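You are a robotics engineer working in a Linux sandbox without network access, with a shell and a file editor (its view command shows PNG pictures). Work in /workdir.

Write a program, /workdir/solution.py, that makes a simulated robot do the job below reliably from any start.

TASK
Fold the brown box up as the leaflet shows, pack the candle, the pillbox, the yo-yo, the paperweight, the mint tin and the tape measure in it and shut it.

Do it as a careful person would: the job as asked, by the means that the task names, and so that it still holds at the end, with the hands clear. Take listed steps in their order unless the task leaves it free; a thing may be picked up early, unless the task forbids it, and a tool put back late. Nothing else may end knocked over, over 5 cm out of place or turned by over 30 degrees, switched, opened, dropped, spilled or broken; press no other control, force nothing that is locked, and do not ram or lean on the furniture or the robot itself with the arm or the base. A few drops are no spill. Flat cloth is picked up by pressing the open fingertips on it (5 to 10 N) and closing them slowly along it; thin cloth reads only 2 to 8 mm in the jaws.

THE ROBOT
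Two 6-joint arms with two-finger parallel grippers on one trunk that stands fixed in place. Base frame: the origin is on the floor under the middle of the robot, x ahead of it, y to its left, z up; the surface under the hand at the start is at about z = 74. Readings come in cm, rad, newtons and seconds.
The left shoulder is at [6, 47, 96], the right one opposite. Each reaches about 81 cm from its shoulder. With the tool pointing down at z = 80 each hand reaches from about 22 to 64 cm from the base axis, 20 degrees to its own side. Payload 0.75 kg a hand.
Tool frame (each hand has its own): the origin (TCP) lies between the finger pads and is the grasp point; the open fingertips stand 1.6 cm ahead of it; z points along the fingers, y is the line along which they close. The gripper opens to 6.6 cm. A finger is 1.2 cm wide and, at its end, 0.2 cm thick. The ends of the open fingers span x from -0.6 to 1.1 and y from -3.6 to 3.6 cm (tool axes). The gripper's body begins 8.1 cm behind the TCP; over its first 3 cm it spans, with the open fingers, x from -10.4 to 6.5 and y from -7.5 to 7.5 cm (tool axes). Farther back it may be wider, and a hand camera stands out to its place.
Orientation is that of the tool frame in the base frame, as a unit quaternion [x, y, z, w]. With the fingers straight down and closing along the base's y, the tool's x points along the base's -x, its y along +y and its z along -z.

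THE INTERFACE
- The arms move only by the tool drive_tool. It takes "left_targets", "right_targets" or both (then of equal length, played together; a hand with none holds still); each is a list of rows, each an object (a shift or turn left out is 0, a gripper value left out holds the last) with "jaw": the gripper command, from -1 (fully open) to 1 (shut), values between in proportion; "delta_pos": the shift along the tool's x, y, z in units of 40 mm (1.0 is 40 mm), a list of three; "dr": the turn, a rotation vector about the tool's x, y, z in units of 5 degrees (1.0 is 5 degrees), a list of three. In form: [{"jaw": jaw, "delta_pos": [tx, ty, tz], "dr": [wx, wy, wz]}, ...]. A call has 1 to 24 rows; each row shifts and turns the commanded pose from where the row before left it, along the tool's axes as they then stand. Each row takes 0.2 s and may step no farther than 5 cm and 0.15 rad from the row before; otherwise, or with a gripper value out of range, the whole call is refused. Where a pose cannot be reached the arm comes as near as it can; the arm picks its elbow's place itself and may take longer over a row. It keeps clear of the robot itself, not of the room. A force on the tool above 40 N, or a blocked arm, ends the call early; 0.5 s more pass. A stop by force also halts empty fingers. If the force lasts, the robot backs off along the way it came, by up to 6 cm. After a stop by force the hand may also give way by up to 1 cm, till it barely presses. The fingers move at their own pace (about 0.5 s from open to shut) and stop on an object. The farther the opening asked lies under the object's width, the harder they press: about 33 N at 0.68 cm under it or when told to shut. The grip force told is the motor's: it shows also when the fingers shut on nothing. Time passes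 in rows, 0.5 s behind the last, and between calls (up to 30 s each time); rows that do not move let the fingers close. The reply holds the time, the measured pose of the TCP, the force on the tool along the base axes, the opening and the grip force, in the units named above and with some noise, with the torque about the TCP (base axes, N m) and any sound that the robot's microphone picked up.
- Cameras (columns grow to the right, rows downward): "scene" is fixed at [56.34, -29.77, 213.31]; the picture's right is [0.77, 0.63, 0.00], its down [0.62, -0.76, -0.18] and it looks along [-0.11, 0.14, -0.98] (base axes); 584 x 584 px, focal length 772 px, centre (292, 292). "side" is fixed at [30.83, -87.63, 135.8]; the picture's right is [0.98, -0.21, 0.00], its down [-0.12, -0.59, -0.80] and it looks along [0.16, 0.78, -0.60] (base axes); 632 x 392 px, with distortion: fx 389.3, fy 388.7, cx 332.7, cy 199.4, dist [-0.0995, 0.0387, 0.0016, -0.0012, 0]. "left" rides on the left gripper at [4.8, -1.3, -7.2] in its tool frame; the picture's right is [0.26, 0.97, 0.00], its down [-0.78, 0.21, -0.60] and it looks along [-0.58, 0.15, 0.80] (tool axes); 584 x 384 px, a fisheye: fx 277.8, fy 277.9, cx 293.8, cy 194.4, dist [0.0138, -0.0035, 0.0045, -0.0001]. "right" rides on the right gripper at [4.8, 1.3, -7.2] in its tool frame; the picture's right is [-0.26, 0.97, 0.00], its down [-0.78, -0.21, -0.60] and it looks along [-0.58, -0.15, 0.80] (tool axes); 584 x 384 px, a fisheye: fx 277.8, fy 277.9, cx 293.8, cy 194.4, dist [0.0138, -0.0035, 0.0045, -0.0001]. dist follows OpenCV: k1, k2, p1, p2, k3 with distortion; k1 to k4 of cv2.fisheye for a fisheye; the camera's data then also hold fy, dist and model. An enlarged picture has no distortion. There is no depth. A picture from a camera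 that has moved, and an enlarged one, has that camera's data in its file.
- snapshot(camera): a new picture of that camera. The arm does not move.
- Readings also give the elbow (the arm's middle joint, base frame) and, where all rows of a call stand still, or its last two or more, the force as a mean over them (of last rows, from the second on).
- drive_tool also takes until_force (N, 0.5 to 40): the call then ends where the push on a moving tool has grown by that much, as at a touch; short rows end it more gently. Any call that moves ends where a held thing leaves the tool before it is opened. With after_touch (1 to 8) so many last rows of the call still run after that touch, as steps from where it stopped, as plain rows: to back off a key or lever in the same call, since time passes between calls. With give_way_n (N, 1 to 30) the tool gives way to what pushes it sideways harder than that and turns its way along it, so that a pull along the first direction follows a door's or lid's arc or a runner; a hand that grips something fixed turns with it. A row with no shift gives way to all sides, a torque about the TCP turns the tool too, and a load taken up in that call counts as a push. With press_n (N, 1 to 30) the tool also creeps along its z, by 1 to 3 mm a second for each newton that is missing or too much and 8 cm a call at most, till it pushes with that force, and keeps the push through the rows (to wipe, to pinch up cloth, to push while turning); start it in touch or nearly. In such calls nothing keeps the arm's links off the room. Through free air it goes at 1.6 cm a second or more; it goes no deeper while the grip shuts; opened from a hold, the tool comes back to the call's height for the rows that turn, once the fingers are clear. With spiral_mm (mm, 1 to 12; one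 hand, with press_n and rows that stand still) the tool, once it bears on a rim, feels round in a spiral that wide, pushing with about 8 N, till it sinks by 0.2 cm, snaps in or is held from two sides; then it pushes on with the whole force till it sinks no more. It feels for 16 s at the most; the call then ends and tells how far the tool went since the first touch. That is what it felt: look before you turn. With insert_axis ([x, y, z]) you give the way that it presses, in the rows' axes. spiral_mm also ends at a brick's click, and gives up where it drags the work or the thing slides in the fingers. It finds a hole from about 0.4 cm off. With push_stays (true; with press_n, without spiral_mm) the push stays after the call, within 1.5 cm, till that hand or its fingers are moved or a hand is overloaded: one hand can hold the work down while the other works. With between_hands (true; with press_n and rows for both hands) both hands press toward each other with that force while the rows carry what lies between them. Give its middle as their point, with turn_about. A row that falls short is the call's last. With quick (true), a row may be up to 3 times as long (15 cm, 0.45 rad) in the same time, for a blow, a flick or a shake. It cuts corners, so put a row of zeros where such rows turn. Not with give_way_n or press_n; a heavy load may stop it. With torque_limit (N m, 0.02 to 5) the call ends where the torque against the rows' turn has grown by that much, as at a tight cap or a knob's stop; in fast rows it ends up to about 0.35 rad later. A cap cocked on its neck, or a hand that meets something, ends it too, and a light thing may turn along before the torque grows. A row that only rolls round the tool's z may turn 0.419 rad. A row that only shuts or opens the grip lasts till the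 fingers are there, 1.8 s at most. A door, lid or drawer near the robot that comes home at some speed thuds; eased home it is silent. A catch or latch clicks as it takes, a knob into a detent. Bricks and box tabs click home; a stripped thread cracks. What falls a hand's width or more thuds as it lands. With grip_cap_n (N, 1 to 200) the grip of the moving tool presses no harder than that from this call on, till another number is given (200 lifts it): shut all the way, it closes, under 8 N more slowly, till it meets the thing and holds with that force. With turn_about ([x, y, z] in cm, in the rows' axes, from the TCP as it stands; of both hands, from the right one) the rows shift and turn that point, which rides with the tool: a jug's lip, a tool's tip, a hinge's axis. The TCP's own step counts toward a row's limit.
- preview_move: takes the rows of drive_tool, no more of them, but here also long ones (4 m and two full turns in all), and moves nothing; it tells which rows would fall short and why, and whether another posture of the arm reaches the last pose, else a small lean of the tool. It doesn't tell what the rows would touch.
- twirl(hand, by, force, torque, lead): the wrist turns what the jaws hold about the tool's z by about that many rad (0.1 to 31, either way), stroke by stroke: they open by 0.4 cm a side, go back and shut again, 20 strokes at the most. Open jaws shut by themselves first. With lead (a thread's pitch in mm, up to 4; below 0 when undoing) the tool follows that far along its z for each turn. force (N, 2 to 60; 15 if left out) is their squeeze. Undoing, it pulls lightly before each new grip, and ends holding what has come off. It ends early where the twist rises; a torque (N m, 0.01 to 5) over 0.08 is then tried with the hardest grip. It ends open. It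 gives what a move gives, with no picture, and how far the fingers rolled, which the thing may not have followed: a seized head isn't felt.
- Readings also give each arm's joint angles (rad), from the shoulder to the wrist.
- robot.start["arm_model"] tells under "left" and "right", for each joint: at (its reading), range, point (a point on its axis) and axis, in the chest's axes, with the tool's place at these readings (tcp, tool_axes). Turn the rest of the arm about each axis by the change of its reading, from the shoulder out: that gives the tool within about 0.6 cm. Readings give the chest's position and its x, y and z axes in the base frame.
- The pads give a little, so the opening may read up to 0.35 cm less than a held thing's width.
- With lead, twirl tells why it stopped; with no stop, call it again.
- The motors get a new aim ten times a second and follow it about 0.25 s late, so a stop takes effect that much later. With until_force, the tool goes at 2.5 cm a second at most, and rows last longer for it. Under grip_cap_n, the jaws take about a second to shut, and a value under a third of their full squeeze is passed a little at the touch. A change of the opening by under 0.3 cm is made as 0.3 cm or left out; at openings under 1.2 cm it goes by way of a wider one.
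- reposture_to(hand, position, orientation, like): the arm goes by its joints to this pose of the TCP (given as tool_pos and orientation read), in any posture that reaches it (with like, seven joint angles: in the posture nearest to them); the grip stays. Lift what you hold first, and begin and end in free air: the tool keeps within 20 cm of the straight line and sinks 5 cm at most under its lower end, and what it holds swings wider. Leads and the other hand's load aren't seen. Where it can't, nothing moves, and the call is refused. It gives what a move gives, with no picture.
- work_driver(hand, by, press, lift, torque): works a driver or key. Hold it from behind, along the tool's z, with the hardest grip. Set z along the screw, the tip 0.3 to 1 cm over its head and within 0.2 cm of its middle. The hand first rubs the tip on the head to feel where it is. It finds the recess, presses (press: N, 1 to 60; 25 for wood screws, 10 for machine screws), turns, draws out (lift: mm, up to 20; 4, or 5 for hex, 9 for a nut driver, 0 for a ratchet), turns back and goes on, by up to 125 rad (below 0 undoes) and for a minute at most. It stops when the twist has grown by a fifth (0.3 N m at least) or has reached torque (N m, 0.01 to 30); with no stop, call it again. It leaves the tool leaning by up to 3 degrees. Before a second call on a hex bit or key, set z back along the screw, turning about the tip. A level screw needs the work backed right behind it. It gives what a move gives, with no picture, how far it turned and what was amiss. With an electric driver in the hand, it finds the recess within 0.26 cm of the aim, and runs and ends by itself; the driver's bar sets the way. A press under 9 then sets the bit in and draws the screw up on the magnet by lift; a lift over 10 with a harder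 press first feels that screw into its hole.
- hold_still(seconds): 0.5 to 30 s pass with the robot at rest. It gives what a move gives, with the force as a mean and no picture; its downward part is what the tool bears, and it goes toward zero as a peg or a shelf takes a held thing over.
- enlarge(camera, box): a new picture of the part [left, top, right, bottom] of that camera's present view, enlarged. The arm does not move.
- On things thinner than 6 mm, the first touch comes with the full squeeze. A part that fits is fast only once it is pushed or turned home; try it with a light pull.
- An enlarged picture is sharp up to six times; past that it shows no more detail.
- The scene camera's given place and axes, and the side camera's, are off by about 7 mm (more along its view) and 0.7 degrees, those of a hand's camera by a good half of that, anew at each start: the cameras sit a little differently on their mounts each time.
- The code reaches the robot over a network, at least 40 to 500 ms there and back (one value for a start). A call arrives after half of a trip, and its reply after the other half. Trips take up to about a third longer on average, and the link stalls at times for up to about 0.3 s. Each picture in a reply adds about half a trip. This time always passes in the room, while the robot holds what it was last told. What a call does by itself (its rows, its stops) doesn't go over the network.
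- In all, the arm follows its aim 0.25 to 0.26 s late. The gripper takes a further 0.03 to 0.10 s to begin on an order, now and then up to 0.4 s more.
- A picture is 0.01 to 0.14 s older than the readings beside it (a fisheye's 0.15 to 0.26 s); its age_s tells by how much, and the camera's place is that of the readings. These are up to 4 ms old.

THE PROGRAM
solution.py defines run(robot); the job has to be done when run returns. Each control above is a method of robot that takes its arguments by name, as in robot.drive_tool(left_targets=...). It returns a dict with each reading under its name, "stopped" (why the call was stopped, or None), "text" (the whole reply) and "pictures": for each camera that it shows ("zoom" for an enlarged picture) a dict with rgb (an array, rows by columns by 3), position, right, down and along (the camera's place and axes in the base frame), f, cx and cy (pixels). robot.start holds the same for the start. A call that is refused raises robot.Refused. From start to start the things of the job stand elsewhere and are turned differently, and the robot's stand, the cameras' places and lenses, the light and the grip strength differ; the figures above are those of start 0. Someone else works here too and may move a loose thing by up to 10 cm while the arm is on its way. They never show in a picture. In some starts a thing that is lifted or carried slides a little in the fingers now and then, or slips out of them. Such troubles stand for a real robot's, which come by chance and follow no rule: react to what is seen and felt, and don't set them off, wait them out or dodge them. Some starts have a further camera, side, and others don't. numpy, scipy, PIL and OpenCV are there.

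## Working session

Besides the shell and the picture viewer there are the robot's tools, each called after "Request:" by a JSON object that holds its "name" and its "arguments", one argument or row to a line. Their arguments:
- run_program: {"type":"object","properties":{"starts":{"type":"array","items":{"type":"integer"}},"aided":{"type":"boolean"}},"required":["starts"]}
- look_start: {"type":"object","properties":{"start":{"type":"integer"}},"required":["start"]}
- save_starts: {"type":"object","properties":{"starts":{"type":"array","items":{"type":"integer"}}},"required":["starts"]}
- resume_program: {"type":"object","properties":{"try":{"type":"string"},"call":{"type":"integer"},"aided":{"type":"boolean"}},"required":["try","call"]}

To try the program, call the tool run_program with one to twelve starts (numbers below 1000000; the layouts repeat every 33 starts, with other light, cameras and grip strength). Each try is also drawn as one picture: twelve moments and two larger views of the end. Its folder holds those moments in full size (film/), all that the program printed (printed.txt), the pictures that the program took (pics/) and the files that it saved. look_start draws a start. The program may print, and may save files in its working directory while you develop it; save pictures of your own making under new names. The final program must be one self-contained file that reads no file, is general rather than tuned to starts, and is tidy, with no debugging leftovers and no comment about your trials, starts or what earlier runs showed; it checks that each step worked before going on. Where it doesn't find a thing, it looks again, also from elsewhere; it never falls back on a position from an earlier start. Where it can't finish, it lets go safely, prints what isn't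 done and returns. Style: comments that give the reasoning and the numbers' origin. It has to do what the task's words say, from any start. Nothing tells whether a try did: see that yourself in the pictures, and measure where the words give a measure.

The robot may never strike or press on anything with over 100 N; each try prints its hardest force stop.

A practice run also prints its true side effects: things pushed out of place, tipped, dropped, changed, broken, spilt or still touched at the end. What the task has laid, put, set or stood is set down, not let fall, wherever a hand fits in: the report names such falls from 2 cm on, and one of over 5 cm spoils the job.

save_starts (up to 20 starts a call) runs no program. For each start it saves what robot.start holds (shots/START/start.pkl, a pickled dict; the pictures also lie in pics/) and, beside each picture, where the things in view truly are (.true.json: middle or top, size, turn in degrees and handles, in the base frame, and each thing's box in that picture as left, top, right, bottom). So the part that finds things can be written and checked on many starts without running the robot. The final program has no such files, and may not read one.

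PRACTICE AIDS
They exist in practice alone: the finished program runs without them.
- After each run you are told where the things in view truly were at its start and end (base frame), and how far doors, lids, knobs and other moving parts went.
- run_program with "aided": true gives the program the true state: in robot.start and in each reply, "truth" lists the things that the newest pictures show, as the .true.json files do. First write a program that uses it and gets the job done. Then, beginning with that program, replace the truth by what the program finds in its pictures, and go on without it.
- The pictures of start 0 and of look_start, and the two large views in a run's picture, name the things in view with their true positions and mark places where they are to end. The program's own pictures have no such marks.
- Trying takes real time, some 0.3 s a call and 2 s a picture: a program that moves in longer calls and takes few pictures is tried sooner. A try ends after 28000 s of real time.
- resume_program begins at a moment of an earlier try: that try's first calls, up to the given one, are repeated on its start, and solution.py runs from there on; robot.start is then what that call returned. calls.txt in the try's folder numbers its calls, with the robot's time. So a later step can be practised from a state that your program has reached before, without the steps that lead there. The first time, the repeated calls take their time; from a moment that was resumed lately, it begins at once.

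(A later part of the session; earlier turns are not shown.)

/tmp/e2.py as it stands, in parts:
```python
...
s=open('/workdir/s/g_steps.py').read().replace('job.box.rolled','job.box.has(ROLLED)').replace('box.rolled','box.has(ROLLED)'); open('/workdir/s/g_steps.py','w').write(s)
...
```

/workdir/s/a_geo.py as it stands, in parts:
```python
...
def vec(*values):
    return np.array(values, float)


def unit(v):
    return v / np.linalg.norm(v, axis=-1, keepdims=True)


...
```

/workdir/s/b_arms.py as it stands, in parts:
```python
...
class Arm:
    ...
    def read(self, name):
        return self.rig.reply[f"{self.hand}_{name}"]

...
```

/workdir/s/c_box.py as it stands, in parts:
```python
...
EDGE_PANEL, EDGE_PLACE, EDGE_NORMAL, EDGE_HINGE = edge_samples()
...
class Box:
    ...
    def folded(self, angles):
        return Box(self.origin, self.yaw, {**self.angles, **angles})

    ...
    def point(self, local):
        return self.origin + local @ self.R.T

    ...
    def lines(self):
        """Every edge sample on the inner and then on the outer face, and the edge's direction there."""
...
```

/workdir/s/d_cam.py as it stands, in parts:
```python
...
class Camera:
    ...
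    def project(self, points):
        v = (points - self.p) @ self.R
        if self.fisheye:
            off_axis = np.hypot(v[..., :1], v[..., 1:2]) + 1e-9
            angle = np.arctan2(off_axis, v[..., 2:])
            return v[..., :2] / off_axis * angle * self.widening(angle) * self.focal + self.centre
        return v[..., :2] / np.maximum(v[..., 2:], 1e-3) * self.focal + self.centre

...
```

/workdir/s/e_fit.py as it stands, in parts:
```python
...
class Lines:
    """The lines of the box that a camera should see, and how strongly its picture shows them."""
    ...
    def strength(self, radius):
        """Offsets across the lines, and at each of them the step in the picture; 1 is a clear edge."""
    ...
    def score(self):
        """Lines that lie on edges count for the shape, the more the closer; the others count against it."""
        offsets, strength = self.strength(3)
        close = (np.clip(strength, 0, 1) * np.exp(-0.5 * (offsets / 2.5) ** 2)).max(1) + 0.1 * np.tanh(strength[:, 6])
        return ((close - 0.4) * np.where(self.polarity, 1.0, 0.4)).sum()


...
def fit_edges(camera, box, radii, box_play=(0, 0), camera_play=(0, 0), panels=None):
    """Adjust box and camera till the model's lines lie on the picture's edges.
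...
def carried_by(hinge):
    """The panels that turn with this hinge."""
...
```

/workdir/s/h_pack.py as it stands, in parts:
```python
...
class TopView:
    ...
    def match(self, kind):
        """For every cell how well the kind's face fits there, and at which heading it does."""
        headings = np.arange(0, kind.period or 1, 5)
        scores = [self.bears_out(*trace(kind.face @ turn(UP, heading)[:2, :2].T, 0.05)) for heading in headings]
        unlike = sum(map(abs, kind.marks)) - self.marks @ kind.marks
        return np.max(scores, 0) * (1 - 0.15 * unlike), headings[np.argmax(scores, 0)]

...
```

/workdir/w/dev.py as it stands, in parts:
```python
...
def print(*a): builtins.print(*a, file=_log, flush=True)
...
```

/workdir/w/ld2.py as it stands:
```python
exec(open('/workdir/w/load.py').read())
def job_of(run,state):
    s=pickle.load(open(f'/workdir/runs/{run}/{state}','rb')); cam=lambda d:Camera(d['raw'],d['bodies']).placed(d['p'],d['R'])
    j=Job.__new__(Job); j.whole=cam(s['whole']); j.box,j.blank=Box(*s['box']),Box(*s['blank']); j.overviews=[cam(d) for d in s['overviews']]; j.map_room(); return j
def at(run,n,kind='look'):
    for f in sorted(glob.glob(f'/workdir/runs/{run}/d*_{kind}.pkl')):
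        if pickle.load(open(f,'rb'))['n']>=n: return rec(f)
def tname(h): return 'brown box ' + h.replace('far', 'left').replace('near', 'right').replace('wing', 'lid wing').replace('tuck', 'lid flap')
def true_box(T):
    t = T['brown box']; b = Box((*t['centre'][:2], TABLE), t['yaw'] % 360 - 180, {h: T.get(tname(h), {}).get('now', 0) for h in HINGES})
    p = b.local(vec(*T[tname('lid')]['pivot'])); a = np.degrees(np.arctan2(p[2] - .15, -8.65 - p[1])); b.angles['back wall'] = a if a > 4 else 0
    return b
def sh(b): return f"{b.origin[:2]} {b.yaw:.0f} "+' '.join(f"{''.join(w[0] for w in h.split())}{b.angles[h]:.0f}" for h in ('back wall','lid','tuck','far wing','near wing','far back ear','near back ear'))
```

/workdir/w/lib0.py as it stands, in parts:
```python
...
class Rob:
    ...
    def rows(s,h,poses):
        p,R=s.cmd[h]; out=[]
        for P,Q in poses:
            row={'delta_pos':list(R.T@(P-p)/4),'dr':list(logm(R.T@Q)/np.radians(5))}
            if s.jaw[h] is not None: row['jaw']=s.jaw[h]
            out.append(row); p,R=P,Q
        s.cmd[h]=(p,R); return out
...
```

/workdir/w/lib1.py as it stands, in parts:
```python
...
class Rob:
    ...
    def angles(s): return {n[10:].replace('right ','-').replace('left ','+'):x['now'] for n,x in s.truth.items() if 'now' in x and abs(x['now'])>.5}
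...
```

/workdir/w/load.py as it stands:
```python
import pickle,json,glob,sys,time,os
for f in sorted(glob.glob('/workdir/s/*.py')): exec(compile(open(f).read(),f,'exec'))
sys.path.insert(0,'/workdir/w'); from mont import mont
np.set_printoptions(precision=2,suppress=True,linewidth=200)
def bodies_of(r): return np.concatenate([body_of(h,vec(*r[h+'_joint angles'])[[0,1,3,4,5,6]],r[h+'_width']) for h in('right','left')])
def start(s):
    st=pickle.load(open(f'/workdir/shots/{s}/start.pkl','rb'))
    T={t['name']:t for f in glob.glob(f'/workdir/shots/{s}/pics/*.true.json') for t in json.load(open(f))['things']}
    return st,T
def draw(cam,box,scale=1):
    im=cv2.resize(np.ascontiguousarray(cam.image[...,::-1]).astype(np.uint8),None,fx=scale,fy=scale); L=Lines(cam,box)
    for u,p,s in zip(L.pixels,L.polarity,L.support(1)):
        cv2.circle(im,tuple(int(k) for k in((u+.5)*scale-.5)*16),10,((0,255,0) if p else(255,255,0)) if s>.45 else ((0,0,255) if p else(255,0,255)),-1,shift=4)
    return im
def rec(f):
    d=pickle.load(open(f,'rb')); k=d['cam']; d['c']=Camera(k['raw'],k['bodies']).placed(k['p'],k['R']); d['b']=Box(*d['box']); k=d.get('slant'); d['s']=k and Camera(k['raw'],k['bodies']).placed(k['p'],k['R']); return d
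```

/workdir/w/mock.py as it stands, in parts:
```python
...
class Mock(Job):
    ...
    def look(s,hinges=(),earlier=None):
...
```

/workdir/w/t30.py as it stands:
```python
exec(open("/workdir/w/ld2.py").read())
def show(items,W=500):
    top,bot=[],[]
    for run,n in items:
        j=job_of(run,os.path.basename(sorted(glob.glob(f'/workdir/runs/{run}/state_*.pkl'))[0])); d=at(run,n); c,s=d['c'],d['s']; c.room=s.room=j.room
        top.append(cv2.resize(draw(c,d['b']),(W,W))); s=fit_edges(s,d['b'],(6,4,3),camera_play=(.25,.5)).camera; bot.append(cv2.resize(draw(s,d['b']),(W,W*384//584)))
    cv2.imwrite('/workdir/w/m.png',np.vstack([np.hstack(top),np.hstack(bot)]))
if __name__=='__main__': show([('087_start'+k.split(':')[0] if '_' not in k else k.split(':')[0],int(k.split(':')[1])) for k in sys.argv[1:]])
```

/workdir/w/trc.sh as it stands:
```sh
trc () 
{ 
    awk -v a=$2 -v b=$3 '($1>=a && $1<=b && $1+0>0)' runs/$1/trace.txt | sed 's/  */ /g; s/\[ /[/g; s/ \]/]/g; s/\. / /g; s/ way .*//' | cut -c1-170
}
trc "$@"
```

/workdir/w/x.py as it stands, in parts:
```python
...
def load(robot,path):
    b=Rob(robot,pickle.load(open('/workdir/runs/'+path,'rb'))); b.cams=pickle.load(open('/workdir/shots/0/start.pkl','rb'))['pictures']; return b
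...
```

View /workdir/w/m.png

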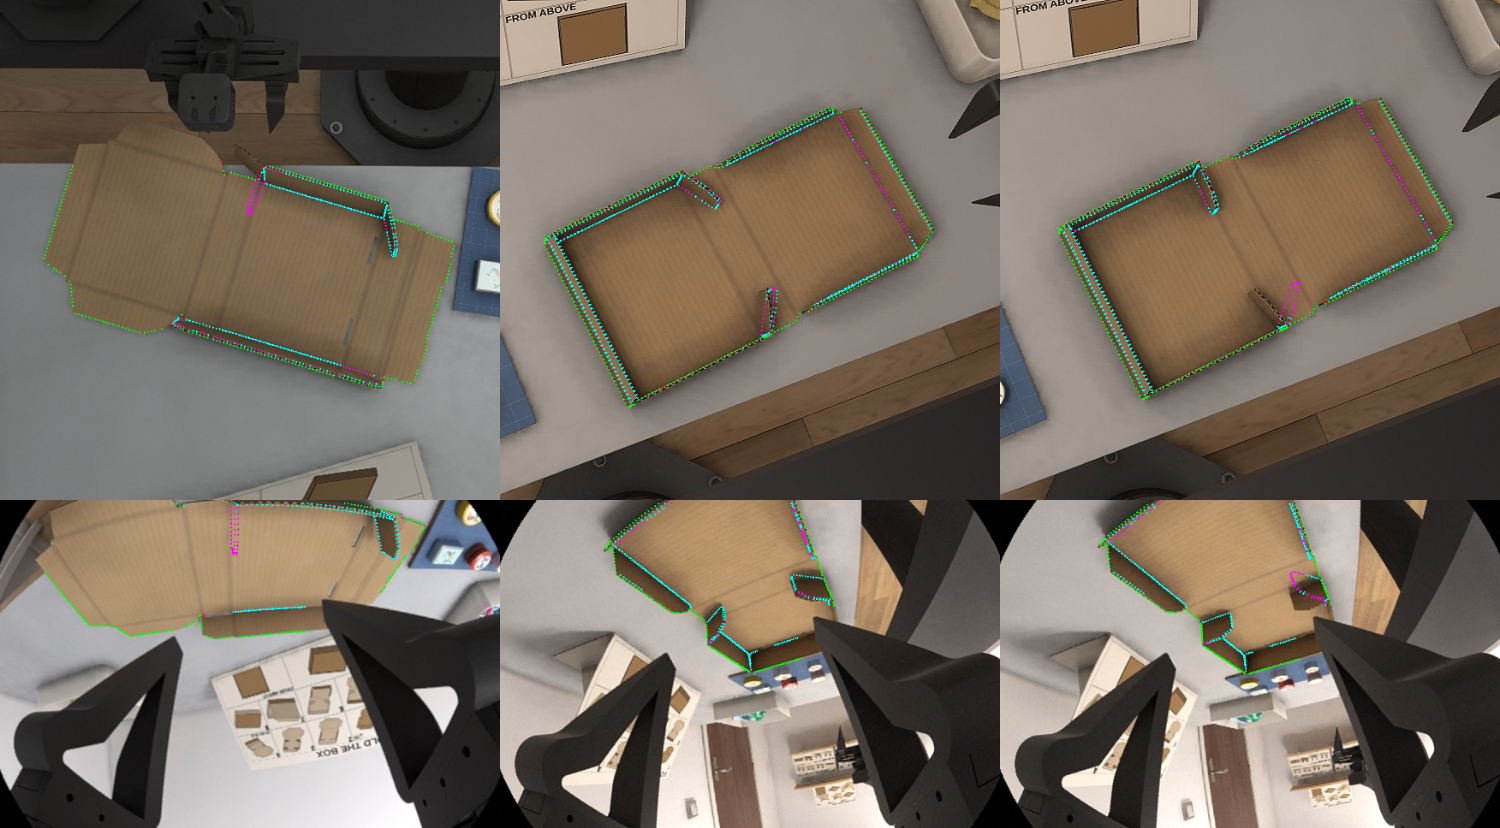

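```bash
cd /workdir; cat > w/t31.py <<'EOF'
exec(open("/workdir/w/t30.py").read().split("if __name__=='__main__': show")[0])
for run,n,h in (('087_start41',629,'near back ear'),('087_start41',701,'near back ear'),('087_start85',295,'near back ear')):
    j=job_of(run,os.path.basename(sorted(glob.glob(f'/workdir/runs/{run}/state_*.pkl'))[0])); d=at(run,n); c,s=d['c'],d['s']; c.room=s.room=j.room
    b=d['b']; s=fit_edges(s,b,(6,4,3),camera_play=(.25,.5)).camera; A=np.arange(-36,112,6); print(run,n,true_box(d['truth']).angles[h]); print(A)
    for cam in (c,s):
        v=vec(*[Lines(cam,b.folded({h:a})).score() for a in A]); print((v-v.min()).round().astype(int))
d=at('087_start41',701); c=d['c']; t=d['b'].folded({'near back ear':102}); u=c.project(t.point(vec(-8,-9,2))).astype(int); im=draw(c,t,6); cv2.imwrite('/workdir/w/m.png',im[(u[1]-50)*6:(u[1]+40)*6,(u[0]-60)*6:(u[0]+60)*6])
EOF
python3 w/t31.py; head -8 runs/087_start41/out.txt | cut -c1-200
```

```text
087_start41 629 63.3
[-36 -30 -24 -18 -12  -6   0   6  12  18  24  30  36  42  48  54  60  66  72  78  84  90  96 102 108]
[ 0  0  2  1  2  1 11 12 11 10 10 22 20 24 23 20 22 19 15 13  9  9  8  7  6]
[ 0  0  0  1  2  5 15 13  7  7  7 19 19 20 23 24 25 24 21 16 14 13 12 12 11]
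087_start41 701 101.5
[-36 -30 -24 -18 -12  -6   0   6  12  18  24  30  36  42  48  54  60  66  72  78  84  90  96 102 108]
[ 0  0  0  0  2  0 12 13 11  9  9 23 20 23 22 17 18 14 15 16 12 15 16 18 15]
[ 0  0  0  0  2  4 14 14  6  5  5 17 17 18 18 19 17 17 19 19 19 20 20 20 19]
087_start85 295 -27.1
[-36 -30 -24 -18 -12  -6   0   6  12  18  24  30  36  42  48  54  60  66  72  78  84  90  96 102 108]
[15 16 16 13  9  6  5  5  1  0  2  4  4  4  4  4  4  5  5  6  6  8  8  8  4]
[4 4 4 4 4 4 4 3 0 0 0 1 1 0 0 0 1 1 1 2 3 2 1 0 1]
cal right 8 [-0.01 -0.06  0.19  0.25  1.86 -1.2 ] [0.66 0.56 0.03] t 48.0
  look 41 t55 [ 45.2 -13.4] 2 err [-0.8  0.1  0.6] 
cal left 15 [ 0.57 -0.59  0.55  3.05 -4.44  1.35] [ 0.17  0.03 -0.54] t 91.5
  look 78 t101 [ 46.2 -14.7] 0 err [ 0.2 -1.2 -0.9] 
STEP 78 folding the near side
 H5.92
5.9/20
5.8/23
```

View /workdir/w/m.png

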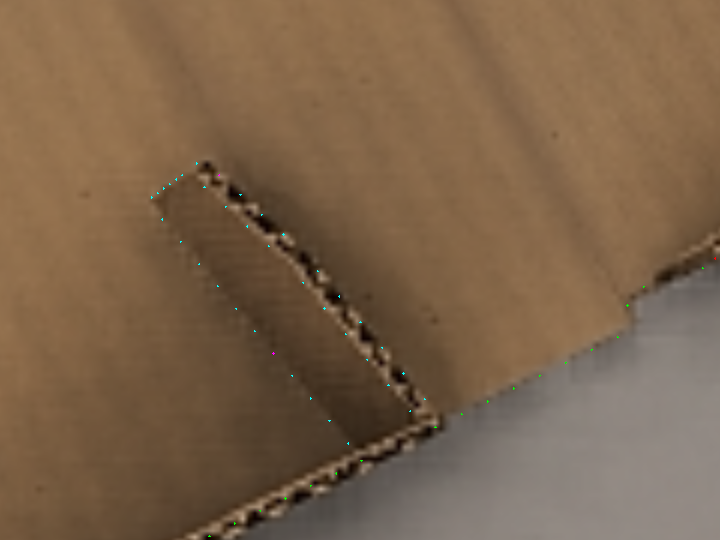

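```bash
cd /workdir; cat > w/t32.py <<'EOF'
exec(open("/workdir/w/ld2.py").read())
# per-sample data for score curves, so that weightings can be compared quickly
out=[]
for run in sorted(glob.glob('/workdir/runs/'+sys.argv[1])):
    name=run.split('/')[-1]; j=job_of(name,os.path.basename(sorted(glob.glob(run+'/state_*.pkl'))[0]))
    for f in sorted(glob.glob(run+'/d*_look.pkl')):
        d=pickle.load(open(f,'rb'))
        H=[h for h in d['hinges'] if h not in('front wall','back wall','wall top') and tname(h) in d['newest']]
        if not H: continue
        d=rec(f); c,s=d['c'],d['s']; c.room=s.room=j.room; t=true_box(d['truth']); b=d['b']
        s=fit_edges(s,b,(6,4,3),camera_play=(.25,.5)).camera
        for h in H:
            A=np.arange(-36 if h.endswith('ear') else 0,112,4); rows=[]
            for a in A:
                r=[]; sb=b.folded({h:a}); P,D=sb.lines()
                for cam in (c,s):
                    L=Lines(cam,sb,carried_by('floor' if h.endswith('ear') else h)); o,st=L.strength(3)
                    close=(np.clip(st,0,1)*np.exp(-.5*(o/2.5)**2)).max(1)+.1*np.tanh(st[:,6]) if len(L.index) else np.zeros(0)
                    fs=np.linalg.norm(np.cross(D[L.index],unit(P[L.index]-cam.p)),axis=1)
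                    r.append(np.c_[close,L.polarity!=0,fs,EDGE_HINGE[L.index%len(EDGE_HINGE)]>0].astype(np.float16))
                rows.append(r)
            out.append((name,d['n'],h,t.angles[h],d['before'][2][h],A,rows))
pickle.dump(out,open(sys.argv[2],'wb'))
EOF
export OMP_NUM_THREADS=1 OPENBLAS_NUM_THREADS=1; (python3 w/t32.py '083*' /tmp/c083.pkl &  python3 w/t32.py '087*' /tmp/c087.pkl & wait) > /tmp/t32.log 2>&1 &
python3 w/t30.py 44:457 44:510 44:560
```

```text
(no output)
```

View /workdir/w/m.png

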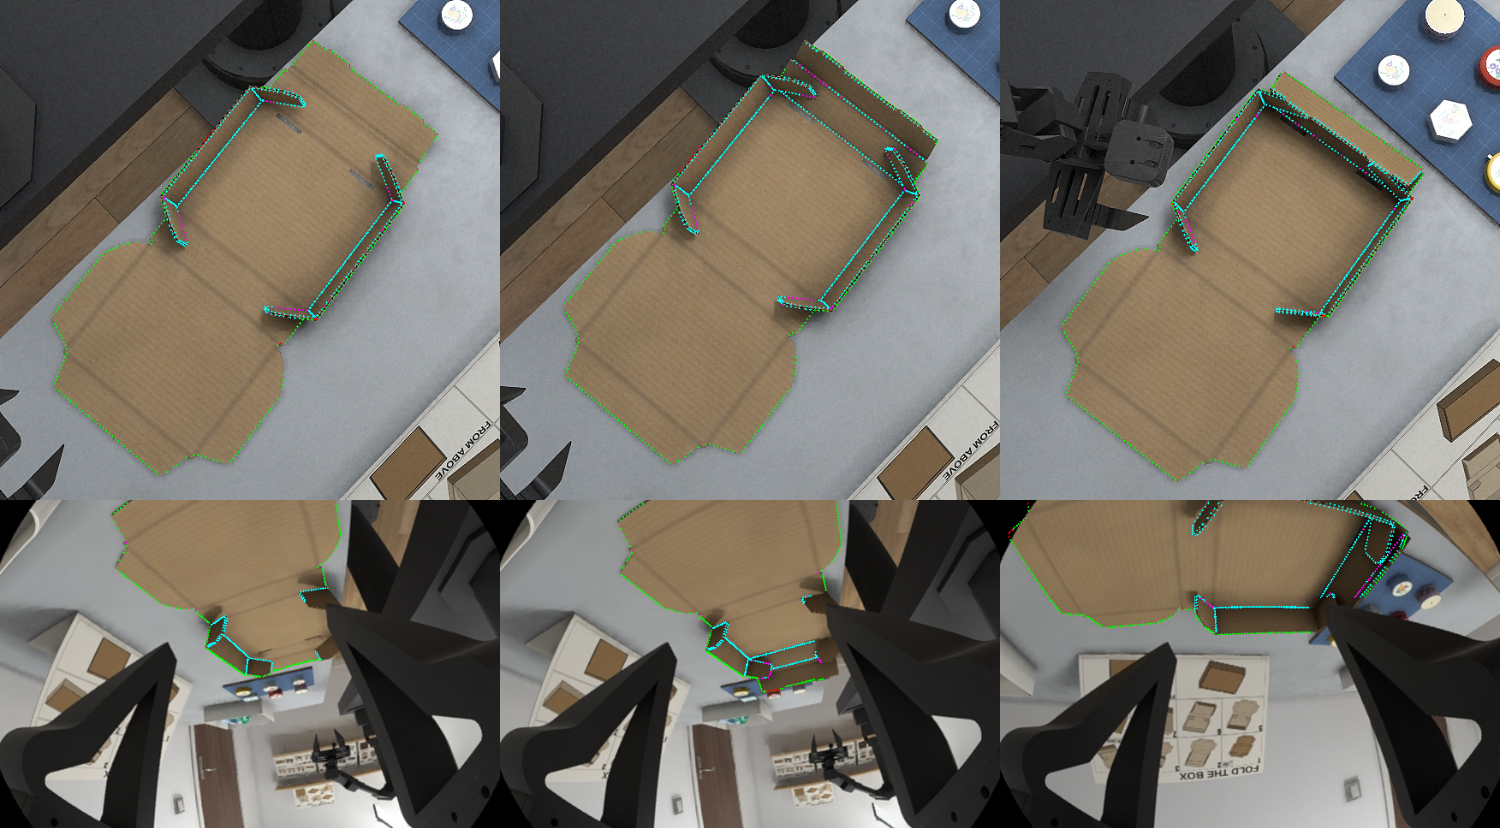

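```bash
cd /workdir; sed -n '/STEP 392/,/STEP 457/p' runs/087_start44/out.txt | tr '\n' ' '; echo; w/trc.sh 087_start44 394 455 | cut -c1-150 | sed -n '3,16p'; python3 - <<'EOF'
import pickle,glob
for f in sorted(glob.glob('/workdir/runs/087_start44/d*_look.pkl')):
    d=pickle.load(open(f,'rb'))
    if d['n']>390: print(d['n'],[(k,d['truth'].get('brown box '+k,{}).get('now'),'brown box '+k in d['newest']) for k in('front wall','wall top','inner wall')])
EOF
```

```text
STEP 392 folding the wall top  H6.16 6.1/24 6.0/25 5.2/17 2.2/15   look 416 t622 [ 37.4 -23.1] 8 err [0.7 0.2 0.8] T0 ffe63   look 433 t656 [ 37.3 -23.1] 8 err [0.6 0.2 0.8] T3 nfe67  H6.16 6.1/24 6.0/24 4.9/18 4.6/21 4.4/16   look 457 t698 [ 37.5 -24.4] 9 err [0.7 0.3 1.5] T12 STEP 457 raising the front wall 
397 594 r 1 [-0 15.27 0.75] e [0.06 -0.19 -0.1] F [-6 -7 2.] p0 w6.6/6.59 f0.1 r [-0.3 0.3 -0.] box [-0.7 -0.1] 0 0.1
398 595 r 1 [-0 15.27 0.75] e [0.04 -0.04 -0.06] F [-6 -10 3.] p0 w6.6/6.59 f0.2 r [-0.2 0.2 -0.] box [-0.7 -0.1] 0 0.1
399 596 r 2 [-0 15.27 0.15] e [-0.01 0.02 -0.11] F [-4 -6 6.] p5 w6.6/6.59 f0.1 r [-0.2 0.2 0.1] box [-0.7 -0.1] 0 0.1
400 597 r 2 [-0 15.27 0.15] e [-0 0.03 -0.12] F [-7 -10 12.] p13 w6.6/6.59 f0.1 r [-0.2 0.2 0.1] box [-0.7 -0.1] 0 0.1
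401 598 r 2 [-0 15.27 0.15] e [0.01 0.02 -0.11] F [-1 -3 22.] p25 w6.6/6.59 f0.2 r [-0.2 0.2 0.] box [-0.7 -0.1] 0 0.1
402 599 r 2 [-0 15.27 0.15] e [0.01 0.02 -0.11] F [-4 -6 24.] p29 w6.6/6.59 f0.1 r [-0.2 0.2 0.1] box [-0.7 -0.1] 0 0.1
403 600 r 2 [-0 15.27 0.15] e [0.02 0.01 -0.11] F [-2 -3 26.] p32 w6.6/6.59 f0.0 r [-0.3 0.1 0.2] box [-0.7 -0.1] 0 0.1
404 601 r 2 [0 15.27 0.17] e [0.02 -0.01 -0.12] F [4 4 27.] p32 w6.6/6.55 f0.0 r [-0.5 0.2 0.1] box [-0.7 -0.1] 0 0.2
405 602 r 2 [0 15.27 0.18] e [0.01 -0 -0.13] F [5 8 26.] p32 w6.6/6.55 f0.1 r [-0.7 0.1 0.1] box [-0.7 -0.1] 0 0.2
406 608 r 2 [0 15.27 0.18] e [-0.01 -0.15 -0.13] F [-0 0 26.] p32 w0.0/6.16 f8.9 r [-0.7 0.1 0.2] box [-0.7 -0.1] 0 0.5
407 609 r 3 [0 15.26 0.53] e [-0.02 -0.16 -0.16] F [8 11 24.] p32 w0.0/6.12 f8.9 r [-0.8 0.4 0.2] box [-0.7 -0.1] 0 4.5
408 611 r 4 [-0 15.18 1.08] e [-0.03 -0.16 -0.19] F [8 8 25.] p32 w0.0/6.05 f14.1 r [-0.8 0.3 0.3] box [-0.7 -0.1] 0 11.2
409 612 r 2 [0 15.05 1.51] e [-0.16 0.19 -0.29] F [6 9 17.] p32 w0.0/5.18 f8.5 r [-0.5 0.4 -0.] box [-0.6 -0.2] 0 16.3
410 613 r 2 [0 14.86 1.92] e [-0.39 -0.67 -1.21] F [1 1 15.] p32 w0.0/2.2 f0.0 r [-1.4 0.9 0.3] box [-0.8 -0.4] 0 0.9
392 [('front wall', 0.0, False), ('wall top', 0.1, False), ('inner wall', 0.1, False)]
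416 [('front wall', -0.1, False), ('wall top', 1.3, False), ('inner wall', -0.6, False)]
433 [('front wall', 0.0, False), ('wall top', 4.1, False), ('inner wall', 1.2, False)]
457 [('front wall', 0.1, False), ('wall top', 6.1, False), ('inner wall', 13.4, False)]
468 [('front wall', 0.0, False), ('wall top', 6.1, False), ('inner wall', 13.4, False)]
489 [('front wall', 40.3, False), ('wall top', 7.6, False), ('inner wall', 15.2, False)]
510 [('front wall', 43.7, False), ('wall top', 7.8, False), ('inner wall', 15.3, False)]
521 [('front wall', 39.5, False), ('wall top', 7.7, False), ('inner wall', 15.2, False)]
560 [('front wall', 49.8, False), ('wall top', 12.2, False), ('inner wall', 78.4, True)]
572 [('front wall', 49.0, False), ('wall top', 12.2, False), ('inner wall', 78.3, True)]
609 [('front wall', 50.3, False), ('wall top', 12.2, False), ('inner wall', 80.6, True)]
621 [('front wall', 49.4, False), ('wall top', 12.2, False), ('inner wall', 80.5, True)]
663 [('front wall', 50.2, False), ('wall top', 30.6, False), ('inner wall', 79.7, True)]
```

```bash
cd /workdir; cat > w/t33.py <<'EOF'
import pickle,glob,re,sys
for run in sorted(glob.glob('/workdir/runs/'+sys.argv[1])):
    t=open(run+'/out.txt').read(); m=re.search(r'STEP (\d+) folding the wall top(.*?)STEP (\d+)',t,re.S)
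    if not m: continue
    T={}
    for f in glob.glob(run+'/d*_look.pkl'):
        if 10<int(f.split('/')[-1][1:4])<45:
            d=pickle.load(open(f,'rb')); T[d['n']]='T%.0f I%.0f'%tuple(d['truth'].get('brown box '+k,{}).get('now',-9) for k in('wall top','inner wall'))
    s=''
    for l in m[2].split('\n'):
        if 'look' in l[:8]: s+=' ['+T.get(int(l.split()[1]),'?')+']'
        elif re.match(r' H|\d',l): s+=' '+l.strip().split('/')[0]
        elif 'Stopped' in l: s+=' SNAG'
    r=re.search(r'STEP (\d+) rolling the inner(.*?)(STEP|$)',t,re.S)
    print(run[-2:],s,'| roll tries',len(re.findall(r'way l|look.* F',r[2])) if r else '-')
EOF
python3 w/t33.py '083*'; echo; python3 w/t33.py '087*'; cat s/b_arms.py | sed -n 1,260p
```

```text
33  H6.2 6.2 6.1 6.0 5.8 5.3 [T17 I-1] | roll tries 4
34  H6.23 6.2 6.1 6.0 5.6 4.9 [T11 I-1] | roll tries 4
37  H5.78 5.8 5.7 5.6 5.1 4.6 [T9 I3] | roll tries 4
40  H6.23 6.2 6.1 6.0 5.5 4.8 SNAG [T13 I-1] | roll tries 3
42  H6.14 6.1 6.0 5.9 5.5 4.6 [T13 I-1] | roll tries 3
43  H6.16 6.1 6.0 5.9 5.4 3.3 [T12 I-1] [T14 I0] | roll tries 4
45  H5.81 5.8 5.7 5.6 5.5 5.1 [T15 I-0] | roll tries 4
46  H6.2 6.2 6.0 6.0 5.1 4.5 [T9 I6] | roll tries 4
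49  H6.11 6.1 6.0 5.9 5.4 4.6 [T13 I-1] | roll tries 4
50  H5.81 5.8 5.7 5.6 4.8 4.5 [T7 I6] | roll tries 4
51  H6.16 6.1 6.0 5.9 5.3 4.6 [T12 I-1] | roll tries 4
52  H6.19 6.1 6.0 5.9 5.2 4.5 [T11 I2] | roll tries 4

35  H6.19 6.2 6.1 5.4 4.5 4.0 [T4 I12] | roll tries 4
38  H6.07 6.0 6.0 5.5 4.7 4.5 [T5 I11] | roll tries 4
39  H5.91 5.8 5.8 5.7 4.8 0.8 [T5 I-0] [T8 I1] | roll tries 3
41  H6.23 6.2 6.1 6.0 5.2 4.5 [T8 I6] | roll tries 4
44  H6.16 6.1 6.0 5.2 2.2 [T1 I-1] [T4 I1] H6.16 6.1 6.0 4.9 4.6 4.4 [T6 I13] | roll tries 8
47  H5.98 6.0 5.9 5.0 4.5 4.4 [T2 I14] | roll tries 4
48  H6.26 6.2 6.1 3.8 [T1 I-1] H5.91 5.9 5.8 5.7 4.5 3.8 [T4 I8] [T6 I11] | roll tries 4
70  H6.01 6.0 5.9 5.8 0.0 [T6 I-1] [T13 I-0] | roll tries 3
75  H6.29 6.3 6.2 6.0 0.0 [T7 I-1] [T14 I-0] | roll tries 3
76  H6.08 6.0 6.0 5.6 0.0 [T4 I-0] [T10 I1] | roll tries 4
84  H6.09 6.1 6.0 5.9 4.6 4.5 [T8 I7] | roll tries 4
85  H6.12 6.1 6.0 5.9 3.1 [T6 I-0] [T13 I1] | roll tries 4


# -------------------------------------------------------------------------------------------------- motion

class Snag(Exception):
    """A move ended early; the step backs off, looks and tries again."""


class Unfinished(Exception):
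    """A step cannot be done."""


class Rig:
    """The robot, its newest readings and its two arms."""

    def __init__(self, robot):
        self.robot, self.reply, self.clicks = robot, robot.start, 0
        self.right, self.left = Arm(self, "right"), Arm(self, "left")
        self.arms = (self.right, self.left)

    def call(self, control, **arguments):
        self.reply = {**self.reply, **getattr(self.robot, control)(**arguments)}      # pictures come without readings
        for line in re.findall(r"heard:.*", self.reply["text"]):
            self.clicks += line.count("click")
        return self.reply

    def picture(self, camera, room, part=None):
        if part is None:
            picture = self.call("snapshot", camera=camera)["pictures"][camera]
        else:
            picture = self.call("enlarge", camera=camera, box=[int(k) for k in part])["pictures"]["zoom"]
        return Camera(picture, self.bodies(), room)

    def bodies(self):
        return np.concatenate([arm.body() for arm in self.arms])


class Arm:
    """Moves a hand to true poses: it allows for the joints' zero errors, their friction and the wanted push."""

    def __init__(self, rig, hand):
        self.rig, self.hand = rig, hand
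        self.zero = np.zeros(6)         # true joint angles less their readings
        self.mount = np.zeros(6)        # error of the hand camera's given place and axes
        self.way = np.zeros(6)          # side of its dead band that each joint stands on, -1 to 1
        self.trim = np.zeros(3)         # shift of the aim that the last goal turned out to need
        self.push = np.zeros(3)         # force to exert, base axes
        self.opening, self.cap, self.cap_sent = WIDE, 200, 200
        self.sent = self.command()      # the commanded pose, from which rows count
        self.goal, self.aimed = self.pose(), self.joints()
        self.in_step = True             # whether `sent` is known to be what the robot holds
        self.loaded = False             # whether it carries a thing

    def read(self, name):
        return self.rig.reply[f"{self.hand}_{name}"]

    def reading(self):
        return Pose(vec(*self.read("tool_pos")), Rotation.from_quat(self.read("orientation")).as_matrix())

    def joints(self):
        return vec(*self.read("joint angles"))[[0, 1, 3, 4, 5, 6]]      # the third reading is no real joint

    def pose(self):
        """The true pose; the tool reading adds the digits that the rounded joint readings lack."""
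        q = self.joints()
        return forward(self.hand, q + self.zero).shifted(self.reading().p - forward(self.hand, q).p)

    def command(self):
        """The commanded pose, as the readings betray it: the hand hangs below it, 0.13 cm less for each newton."""
        here = self.reading()
        q = inverse(self.hand, here.p, here.R)
        return forward(self.hand, q - sag_of(self.hand, q)).shifted(-0.13 * self.read("ft_force")[2] * UP)

    def body(self):
        return body_of(self.hand, self.joints() + self.zero, self.read("width"))

    def is_up(self):
        return self.pose().tips[2] > TABLE + 8

    def sweep(self, pose):
        """Balls that cover the arm on its way to `pose`."""
        return np.concatenate([body_of(self.hand, q) for q in np.linspace(self.joints(), self.solve(pose), 5)])

    def solve(self, pose):
        q = inverse(self.hand, pose.p, pose.R)
        if np.isnan(q).any():
            raise Snag(f"a pose is out of the {self.hand} arm's reach")
        return q

    def aim(self, pose):
        """The pose to command so that the hand comes to `pose` and pushes as asked."""
        q = self.solve(pose.shifted(self.trim))
        self.way = np.clip(self.way + (q - self.aimed) / 0.0012, -1, 1)
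        p, _, points, axes = linkage(self.hand, q)
        give = SOFTNESS * (np.cross(axes, p - points) @ self.push) / 100
        # While pressing, the shoulder's dead band must stay taken up toward the push, or the push is lost.
        self.way[1] = np.clip(self.way[1] + give[1] / 0.003, -1, 1)
        sag = sag_of(self.hand, q)
        friction = (DEAD_BAND + DEAD_BAND_PER_SAG * abs(sag)) * self.way
        self.goal, self.aimed = pose.opened(None), q
        return forward(self.hand, np.clip(q - self.zero - sag + friction + give, *(JOINT_RANGE + (0.01, -0.01)).T))

    def stations_to(self, pose, last, quick):
        """The commanded poses, a row apart, that lead from the command `last` to `pose`."""
        aim = self.aim(pose)
        if pose.opening is not None:
            self.opening = pose.opening
        shift, twist = aim.p - last.p, rotation_vector(last.R.T @ aim.R)
        count = int(max(np.linalg.norm(shift) / 4.8, np.linalg.norm(twist) / 0.148) / (3 if quick else 1)) + 1
        return [Pose(last.p + shift * k, last.R @ spin(twist * k), self.opening)
                for k in np.arange(1, count + 1) / count]

    def follow(self, poses, quick=False):
        """Pass through the poses, about one to a row."""
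        poses = list(poses)
        for pose in poses:
            self.solve(pose.shifted(self.trim))
        while poses:
            stations, owners = [], []
            while poses and len(stations) < 20:
                more = self.stations_to(poses[0], stations[-1] if stations else self.sent, quick)
                stations += more
                owners += [poses.pop(0)] * len(more)
            for first in range(0, len(stations), 24):
                row = self.send(stations[first:first + 24], quick)
                if row is not None:
                    poses = owners[first + row:] + poses
                    self.aimed = self.joints() + self.zero
                    break

    def send(self, stations, quick):
        """Drive through the stations. Returns the one to go on from if a harmless stop broke the call off."""
        rows = [{"jaw": float(np.clip(1 - 2 * b.opening / WIDE, -1, 1)), "delta_pos": list((b.p - a.p) @ a.R / 4),
                 "dr": list(np.degrees(rotation_vector(a.R.T @ b.R)) / 5)}
                for a, b in zip([self.sent] + stations, stations)]
        options = {"quick": True} if quick else {}
        if self.cap != self.cap_sent:
            options["grip_cap_n"] = self.cap_sent = self.cap
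        reply = self.rig.call("drive_tool", **{f"{self.hand}_targets": rows}, **options)
        short = re.search(r"out of reach.*", reply["text"])       # a row that falls short is the call's last
        trouble = reply["stopped"] or (short and short[0])
        where = re.search(r"row (\d+)", trouble or "")
        row = min(int(where[1]) if where else len(rows), len(rows)) - 1
        self.sent = stations[row]
        if not trouble:
            return None
        self.opening = self.sent.opening
        if not reply["stopped"]:
            self.in_step = False
            raise Snag(f"the {self.hand} hand fell short")
        # Any stop sets the command of both hands to where they stand, and so ends their pushes.
        for arm in self.rig.arms:
            arm.sent = arm.command()
        if "left the tool" in trouble and not self.loaded:
            # A flap that slides out of a pinch is part of folding it.
            for arm in self.rig.arms:
                if arm is not self and arm.push.any():
                    arm.stay()
            return row
        for arm in self.rig.arms:
            arm.stand()
        raise Snag(re.split(r"[;(]", trouble.split(": ", 1)[-1])[0].strip())

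    def stand(self):
        """Take the present pose as the goal."""
        self.goal, self.aimed = self.pose(), self.joints() + self.zero
        self.push, self.trim = np.zeros(3), np.zeros(3)

    def straight(self, *stops, step=3.0, start=None):
        """Poses on straight lines through the stops."""
        poses, last = [], start or self.goal
        for stop in stops:
            shift, twist = stop.p - last.p, rotation_vector(last.R.T @ stop.R)
            count = int(max(np.linalg.norm(shift) / step, np.linalg.norm(twist) / min(0.11, step / 20))) + 1
            poses += [Pose(last.p + shift * k, last.R @ spin(twist * k), stop.opening)
                      for k in np.arange(1, count + 1) / count]
            last = stop
        return poses

    def line(self, *stops, step=3.0):
        self.follow(self.straight(*stops, step=step))

    def travel(self, pose, height=9.0):
        """Go up till the fingertips are `height` over the table, across by the joints, and down to `pose`."""
        def lifted(k):
            return eased(self.hand, k.shifted(UP * max(0.0, TABLE + height - k.tips[2])), spare=-0.25)

        start, end = lifted(self.goal), lifted(pose)
        self.trim = self.trim / 2
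        a, b = self.solve(start), self.solve(end)
        count = int(max(abs(b - a)[:3].sum() / 0.1, abs(b - a)[3:].max() / 0.3)) + 1
        across = [forward(self.hand, a + (b - a) * k / count).opened(pose.opening) for k in range(1, count + 1)]
        # Quick rows cut corners unless a still row stands in each; the last lets the arm come to rest.
        rise = self.straight(start) + [start] if np.linalg.norm(start.p - self.goal.p) > 0.3 else []
        drop = [end] + self.straight(pose, start=end) if np.linalg.norm(end.p - pose.p) > 0.3 else []
        self.follow(rise + across + drop + [pose], quick=True)

    def stay(self, rows=1):
        self.follow([self.goal] * rows)

    def settle(self, within=0.1, tries=3):
        """Close the gap that friction leaves between goal and pose."""
        for _ in range(tries):
            gap = self.goal.p - self.pose().p
            if np.linalg.norm(gap) <= within:
                return
            self.trim = np.clip(self.trim + 0.8 * gap, -0.7, 0.7)       # a larger gap is a contact, not friction
            self.stay()

    def bear(self, reading):
        """Press down till the force reads so much; about 10 N of that is the shoulder's friction."""
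        self.push = -UP * max(reading - 14, 4)
        self.stay(2)
        for _ in range(4):
            if self.pose().p[2] < self.goal.p[2] - 0.9:
                raise Snag("the fingertips found nothing to press on")
            missing = reading - self.read("ft_force")[2]
            if missing < 2.5:
                return
            self.push = self.push - UP * min(missing, 13) * 0.9
            self.stay(2)

    def ease_off(self):
        """Press less where the force nears the 40 N at which the robot stops."""
        excess = np.linalg.norm(self.read("ft_force")) - 29
        self.push = self.push * np.clip(1 - excess / max(np.linalg.norm(self.push), 1), 0.6, 1)

    def unload(self, rise=0.0):
        """End the push before the hand moves on, or it would drag the card along."""
        if self.push.any() or rise:
            self.push = np.zeros(3)
            self.follow([self.goal.shifted(rise * UP)] * 2)

    def grip(self, opening, cap=200):
        self.opening, self.cap = opening, cap
        self.stay(2)
        return self.read("width")

    def back_off(self):
        """Let go and draw the fingers out along their own length, from wherever a move ended."""
        self.stand()
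        here, self.cap = self.pose(), 200
        if here.tips[2] < TABLE + 14:
            # Opening a rolled hand jabs its lower fingertip downward, where it can stick in the card.
            up = here.shifted((0.3 + abs(here.R[2, 1])) * UP)
            up, out = up.opened(min(self.read("width") + 1.5, WIDE)), up.shifted(-3 * here.R[:, 2])
            for stops in ([up.opened(None)] * 2, [up] * 2, [eased(self.hand, out)], [eased(self.hand, out.shifted(7 * UP))]):
                with contextlib.suppress(Snag):     # each part of the way out is worth trying
                    self.line(*stops)
        if not self.in_step:
            # A row that fell short leaves the command unknown; a move by the joints sets it to the reading.
            here = self.reading()
            self.rig.call("reposture_to", hand=self.hand, position=list(here.p + UP),
                          orientation=list(Rotation.from_matrix(here.R).as_quat()), like=self.read("joint angles"))
            self.sent, self.in_step = self.command(), True
            self.stand()
```

```bash
cd /workdir; sed -n '/folding the far side/,/turning/p' runs/087_start75/out.txt | tr '\n' ' ' | sed 's/  */ /g; s/err \[[^]]*\]//g; s/ look/\nlook/g; s/row [^;]*;//g' | cut -c1-200; cat /tmp/t32.log; ls -la /tmp/c08*; grep -n "far side" runs/087_start75/out.txt
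```

```text
STEP 113 folding the far side H5.89 5.9/28 3.2/26
look 136 t183 [ 43.8 -10.6] -29  fs0 carry to [ 43. -11.] -29.470854538094294
look 151 t207 [ 43.2 -11.2] -30  H5.71 5.7/26 5.6/26 2.5/22
look 175 t248 [ 43.9 -11.5] -30  fs3 H5.63 5.6/24 5.5/22 STOP 190 
looking again.
look 198 t290 [ 43.4 -11.6] -30  fs0 H5.37 5.3/27 4.2/17
look 220 t330 [ 42.5 -11.4] -30  fs6 carry to [ 43. -11.] -29.570015446859532
look 238 t357 [ 42.9 -11.1] -29  H5.31 5.2/23 4.3/21
look 260 t396 [ 42.3 -10.8] -29  fs10 carry to [ 43. -11.] -29.06142061554102
look 278 t422 [ 42.7 -11. ] -29  fs6 H5.08 5.0/24 STOP 292 
looking again.
look 300 t460 [ 41. -10.5] -27  fs5 carry to [ 43. -10.] -27.480794541722183
look 316 t485 [43. -9.9] -27  H5.39 5.3/26 3.9/21 STOP 330  the comma
look 336 t523 [42.4 -9.6] -26  fs21 H5.13 5.0/24 STOP 352 
looking again.
look 360 t564 [42.1 -9.3] -26  fs21 H5.08 5.0/23 3.7/20
look 382 t605 [40.9 -8.8] -24  fs33 carry to [43. -9.] -23.966944229074944
look 400 t634 [42.6 -8.6] -24  STOP 418  the comma
look 424 t675 [41.1 -8. ] -23  fs75
look 445 t711 [36.8 -7.1] -19  fs76 STEP 445 folding the near side carry to [41. -8.] -16.0
look 458 t738 [40.9 -7.8] -17  H5.71 5.7/24 5.6/26 5.5/28 4.5/24 4.2/28 STOP 479  the comma
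look 485 t783 [40.7 -7.7] -16  ns14 way r (1, -10) 1.5
look 508 t820 [42.1 -8.2] -17  ns78 STEP 508 turning the near front ear in 
9:STEP 113 folding the far sidels: cannot access '/tmp/c08*': No such file or directory
```

```bash
cd /workdir; w/trc.sh 087_start44 533 556 | grep ' l ' | sed 's/ r \[.*box/ box/' | cut -c1-130; echo; w/trc.sh 087_start44 640 700 | grep ' l ' | sed 's/ r \[.*box/ box/' | cut -c1-130 | tail -24; tail -8 runs/087_start44/calls.txt | cut -c1-250
```

```text
533 860 l 1 [-2 18.31 5.75] e [-0.05 0.1 -0.09] F [-0 1 -7.] p0 w4.0/4.0 f0.0 box [-0.5 -0.1] 0 37.5
534 864 l 16 [-2 10.15 7.6] e [0.01 -0.09 0.24] F [-8 20 2.] p2 w4.0/4.0 f0.2 box [-0.4 -0.2] 0 80.6
535 866 l 6 [-2 7.95 6.3] e [0.29 0.1 0.26] F [-11 25 6.] p3 w4.8/4.68 f0.1 box [-0.2 -0.6] 0 90.7
536 868 l 6 [-2 7.75 3.6] e [0.36 -0.12 0.57] F [5 -10 12.] p3 w5.2/5.11 f0.1 box [-0.2 -0.7] 0 90.8
537 869 l 3 [-2 7.45 2.4] e [0.33 -0.44 1.08] F [-4 9 12.] p3 w3.4/3.42 f0.0 box [-0.2 -0.6] 0 90.6
540 873 l 4 [-2 7.65 0.8] e [0.31 -0.54 1.9] F [4 -10 -1.] p3 w2.8/2.88 f1.7 box [-0.2 -0.5] 0 89.9
541 874 l 1 [-2 7.65 0.8] e [0.28 -0.44 1.03] F [-4 11 11.] p3 w2.8/2.84 f2.5 box [-0.2 -0.4] 0 89.5
542 875 l 1 [-2 7.65 0.8] e [0.17 -0.34 0.49] F [4 -10 11.] p8 w2.8/2.84 f3.2 box [-0.2 -0.3] 0 89.5
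543 875 l 1 [-2 7.65 0.8] e [-0.06 0.36 -0.72] F [4 -5 11.] p14 w2.8/2.84 f2.4 box [-0.2 0.4] 0 89.5
544 878 l 8 [-2 8.34 0.8] e [-0.12 0.2 -0.33] F [12 -27 -8.] p0 w0.3/2.7 f30.2 box [-0.2 1.] 0 90.0
545 881 l 12 [-2 8.34 0.8] e [0.03 0.3 -0.05] F [-9 21 3.] p0 w0.3/2.66 f29.1 box [0.1 1.2] 2 90.1
546 882 l 2 [-2 8.34 0.8] e [0.03 0.27 -0.03] F [-9 21 4.] p0 w0.0/2.66 f28.9 box [0.1 1.1] 2 90.0
547 884 l 12 [-2 8.34 0.8] e [-0.07 0.15 0.06] F [-10 21 3.] p0 w0.0/2.66 f28.4 box [-0 1.] 3 90.0
548 885 l 2 [-2 8.34 0.8] e [-0.06 0.14 0.07] F [-8 20 3.] p0 w0.0/2.66 f28.8 box [-0 1.] 3 90.0
549 889 l 12 [-2 8.34 0.8] e [0.05 0.08 0.1] F [-8 21 4.] p0 w0.0/2.63 f28.1 box [0.2 0.9] 3 90.0
550 890 l 2 [-2 8.34 0.8] e [0.06 0.08 0.1] F [-9 21 4.] p0 w0.0/2.63 f28.3 box [0.2 0.9] 3 90.0
551 892 l 12 [-2 8.34 0.8] e [0.07 0.09 0.07] F [-9 21 4.] p0 w0.0/2.59 f27.0 box [0.2 0.9] 3 90.0
552 894 l 2 [-2 8.34 0.8] e [0.07 0.09 0.08] F [-9 20 4.] p0 w0.0/2.59 f26.5 box [0.2 0.9] 3 90.0
553 896 l 12 [-2 8.34 0.8] e [0.01 0.19 0.05] F [-9 20 4.] p0 w0.0/2.56 f31.8 box [0.1 1.] 3 90.0
554 897 l 2 [-2 8.34 0.8] e [0.03 0.14 0.05] F [-9 22 5.] p0 w0.0/2.56 f31.2 box [0.2 1.] 3 90.0
555 900 l 10 [-2 7.95 9.2] e [-0.06 -0.02 0.18] F [11 -23 -2.] p0 w6.6/6.59 f0.0 box [0.2 -1.3] 0 49.8
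556 905 l 20 Q [1.01 20.09 18.22] e [-0.01 0.07 -0.07] F [10 -12 -0.] p0 w6.6/6.59 f0.2 box [0.2 -1.3] 0 49.8

671 1135 l 20 Q [-0.31 19.33 14.4] e [-0.21 0.28 -0.18] F [-7 12 -1.] p0 w5.2/5.18 f0.1 box [-0.6 -0.2] 0 49.6
672 1138 l 11 Q [-2 11.28 9.9] e [-0.1 0.23 -0.25] F [-9 18 -1.] p0 w5.2/5.18 f0.1 box [-0.5 -0.2] 0 49.6
673 1139 l 2 [-2 11.28 5.9] e [0.01 0.28 -0.11] F [0 -3 4.] p0 w5.2/5.18 f0.1 box [-0.5 -0.2] 0 49.6
674 1140 l 1 [-2 11.28 5.9] e [0.02 0.19 -0.1] F [-7 17 2.] p0 w5.2/5.18 f0.1 box [-0.5 -0.2] 0 49.6
675 1142 l 7 [-2 8.25 4.85] e [-0.01 0.02 -0.07] F [-9 21 4.] p3 w5.2/5.18 f0.0 box [-0.5 -0.2] 0 73.5
676 1143 l 3 [-2 7.75 3.65] e [-0.02 0.19 -0.34] F [-9 24 3.] p3 w5.2/5.22 f0.3 box [-0.5 -0.2] 0 66.2
677 1144 l 3 [-2 7.45 2.45] e [0.15 0.23 0.44] F [-10 25 12.] p3 w3.4/4.1 f31.9 box [-0.4 -0.3] 0 74.7
680 1147 l 4 [-2 7.65 0.85] e [0.33 -0.52 1.71] F [2 -6 19.] p3 w2.8/4.0 f27.9 box [-0.3 -0.8] 0 75.5
681 1149 l 1 [-2 7.65 0.85] e [0.32 -0.67 1.12] F [-2 6 16.] p8 w2.8/3.74 f28.4 box [-0.3 -0.8] 0 77.8
682 1149 l 1 [-2 7.65 0.85] e [0.24 -0.51 0.64] F [-3 9 18.] p14 w2.8/3.56 f22.4 box [-0.4 -0.6] 0 79.5
683 1152 l 8 [-2 8.34 0.85] e [0.04 -0.43 0.61] F [11 -24 -3.] p0 w0.3/3.49 f31.4 box [-0.5 0.3] 0 80.5
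684 1155 l 12 [-2 8.34 0.85] e [0.01 -0.47 0.6] F [-9 18 7.] p0 w0.3/3.46 f30.3 box [-0.5 0.3] 0 80.5
685 1156 l 2 [-2 8.34 0.85] e [0.02 -0.48 0.6] F [-7 17 6.] p0 w0.0/3.46 f30.6 box [-0.5 0.3] 0 80.7
686 1159 l 12 [-2 8.34 0.85] e [-0.01 -0.42 0.58] F [-8 17 7.] p0 w0.0/3.46 f29.7 box [-0.5 0.3] 0 80.7
687 1160 l 2 [-2 8.34 0.85] e [-0.02 -0.39 0.57] F [-8 18 6.] p0 w0.0/3.46 f29.8 box [-0.6 0.4] 0 81.0
688 1163 l 12 [-2 8.34 0.85] e [-0.04 -0.42 0.55] F [-8 17 6.] p0 w0.0/3.42 f28.5 box [-0.6 0.3] 0 80.9
689 1164 l 2 [-2 8.34 0.85] e [-0.06 -0.37 0.55] F [-6 16 6.] p0 w0.0/3.42 f28.8 box [-0.6 0.4] 0 81.2
690 1166 l 12 [-2 8.34 0.85] e [-0.02 -0.45 0.51] F [-7 16 6.] p0 w0.0/3.42 f28.3 box [-0.6 0.3] 0 81.2
691 1168 l 2 [-2 8.34 0.85] e [-0.02 -0.43 0.5] F [-9 17 6.] p0 w0.0/3.42 f28.5 box [-0.5 0.3] 0 81.4
692 1170 l 12 [-2 8.34 0.85] e [-0.05 -0.47 0.46] F [-8 18 7.] p0 w0.0/3.38 f28.0 box [-0.6 0.3] 0 81.4
693 1171 l 2 [-2 8.34 0.85] e [-0.05 -0.47 0.46] F [-7 17 7.] p0 w0.0/3.38 f28.2 box [-0.6 0.3] 0 81.6
694 1173 l 10 [-2 7.95 9.25] e [-0.08 -0.72 -6.15] F [9 -24 -6.] p0 w6.6/6.59 f0.1 box [-0.6 -1.5] 0 50.4
699 1179 l 2 [-2.1 7.24 3.56] e [0.03 -0.03 -0.29] F [-1 3 -3.] p0 w6.6/6.59 f0.4 box [-0.6 -1.5] 0 50.4
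700 1180 l 2 [-2.1 7.24 3.56] e [0.04 -0.05 -0.26] F [-1 3 -2.] p0 w6.6/6.59 f0.0 box [-0.6 -1.5] 0 50.4
704 1184.7 s drive_tool
705 1185.6 s drive_tool
706 1186.8 s drive_tool
707 1187.7 s drive_tool
708 1188.7 s drive_tool
709 1189.4 s drive_tool
710 1190.6 s drive_tool
711 1191.4 s reposture_to
```

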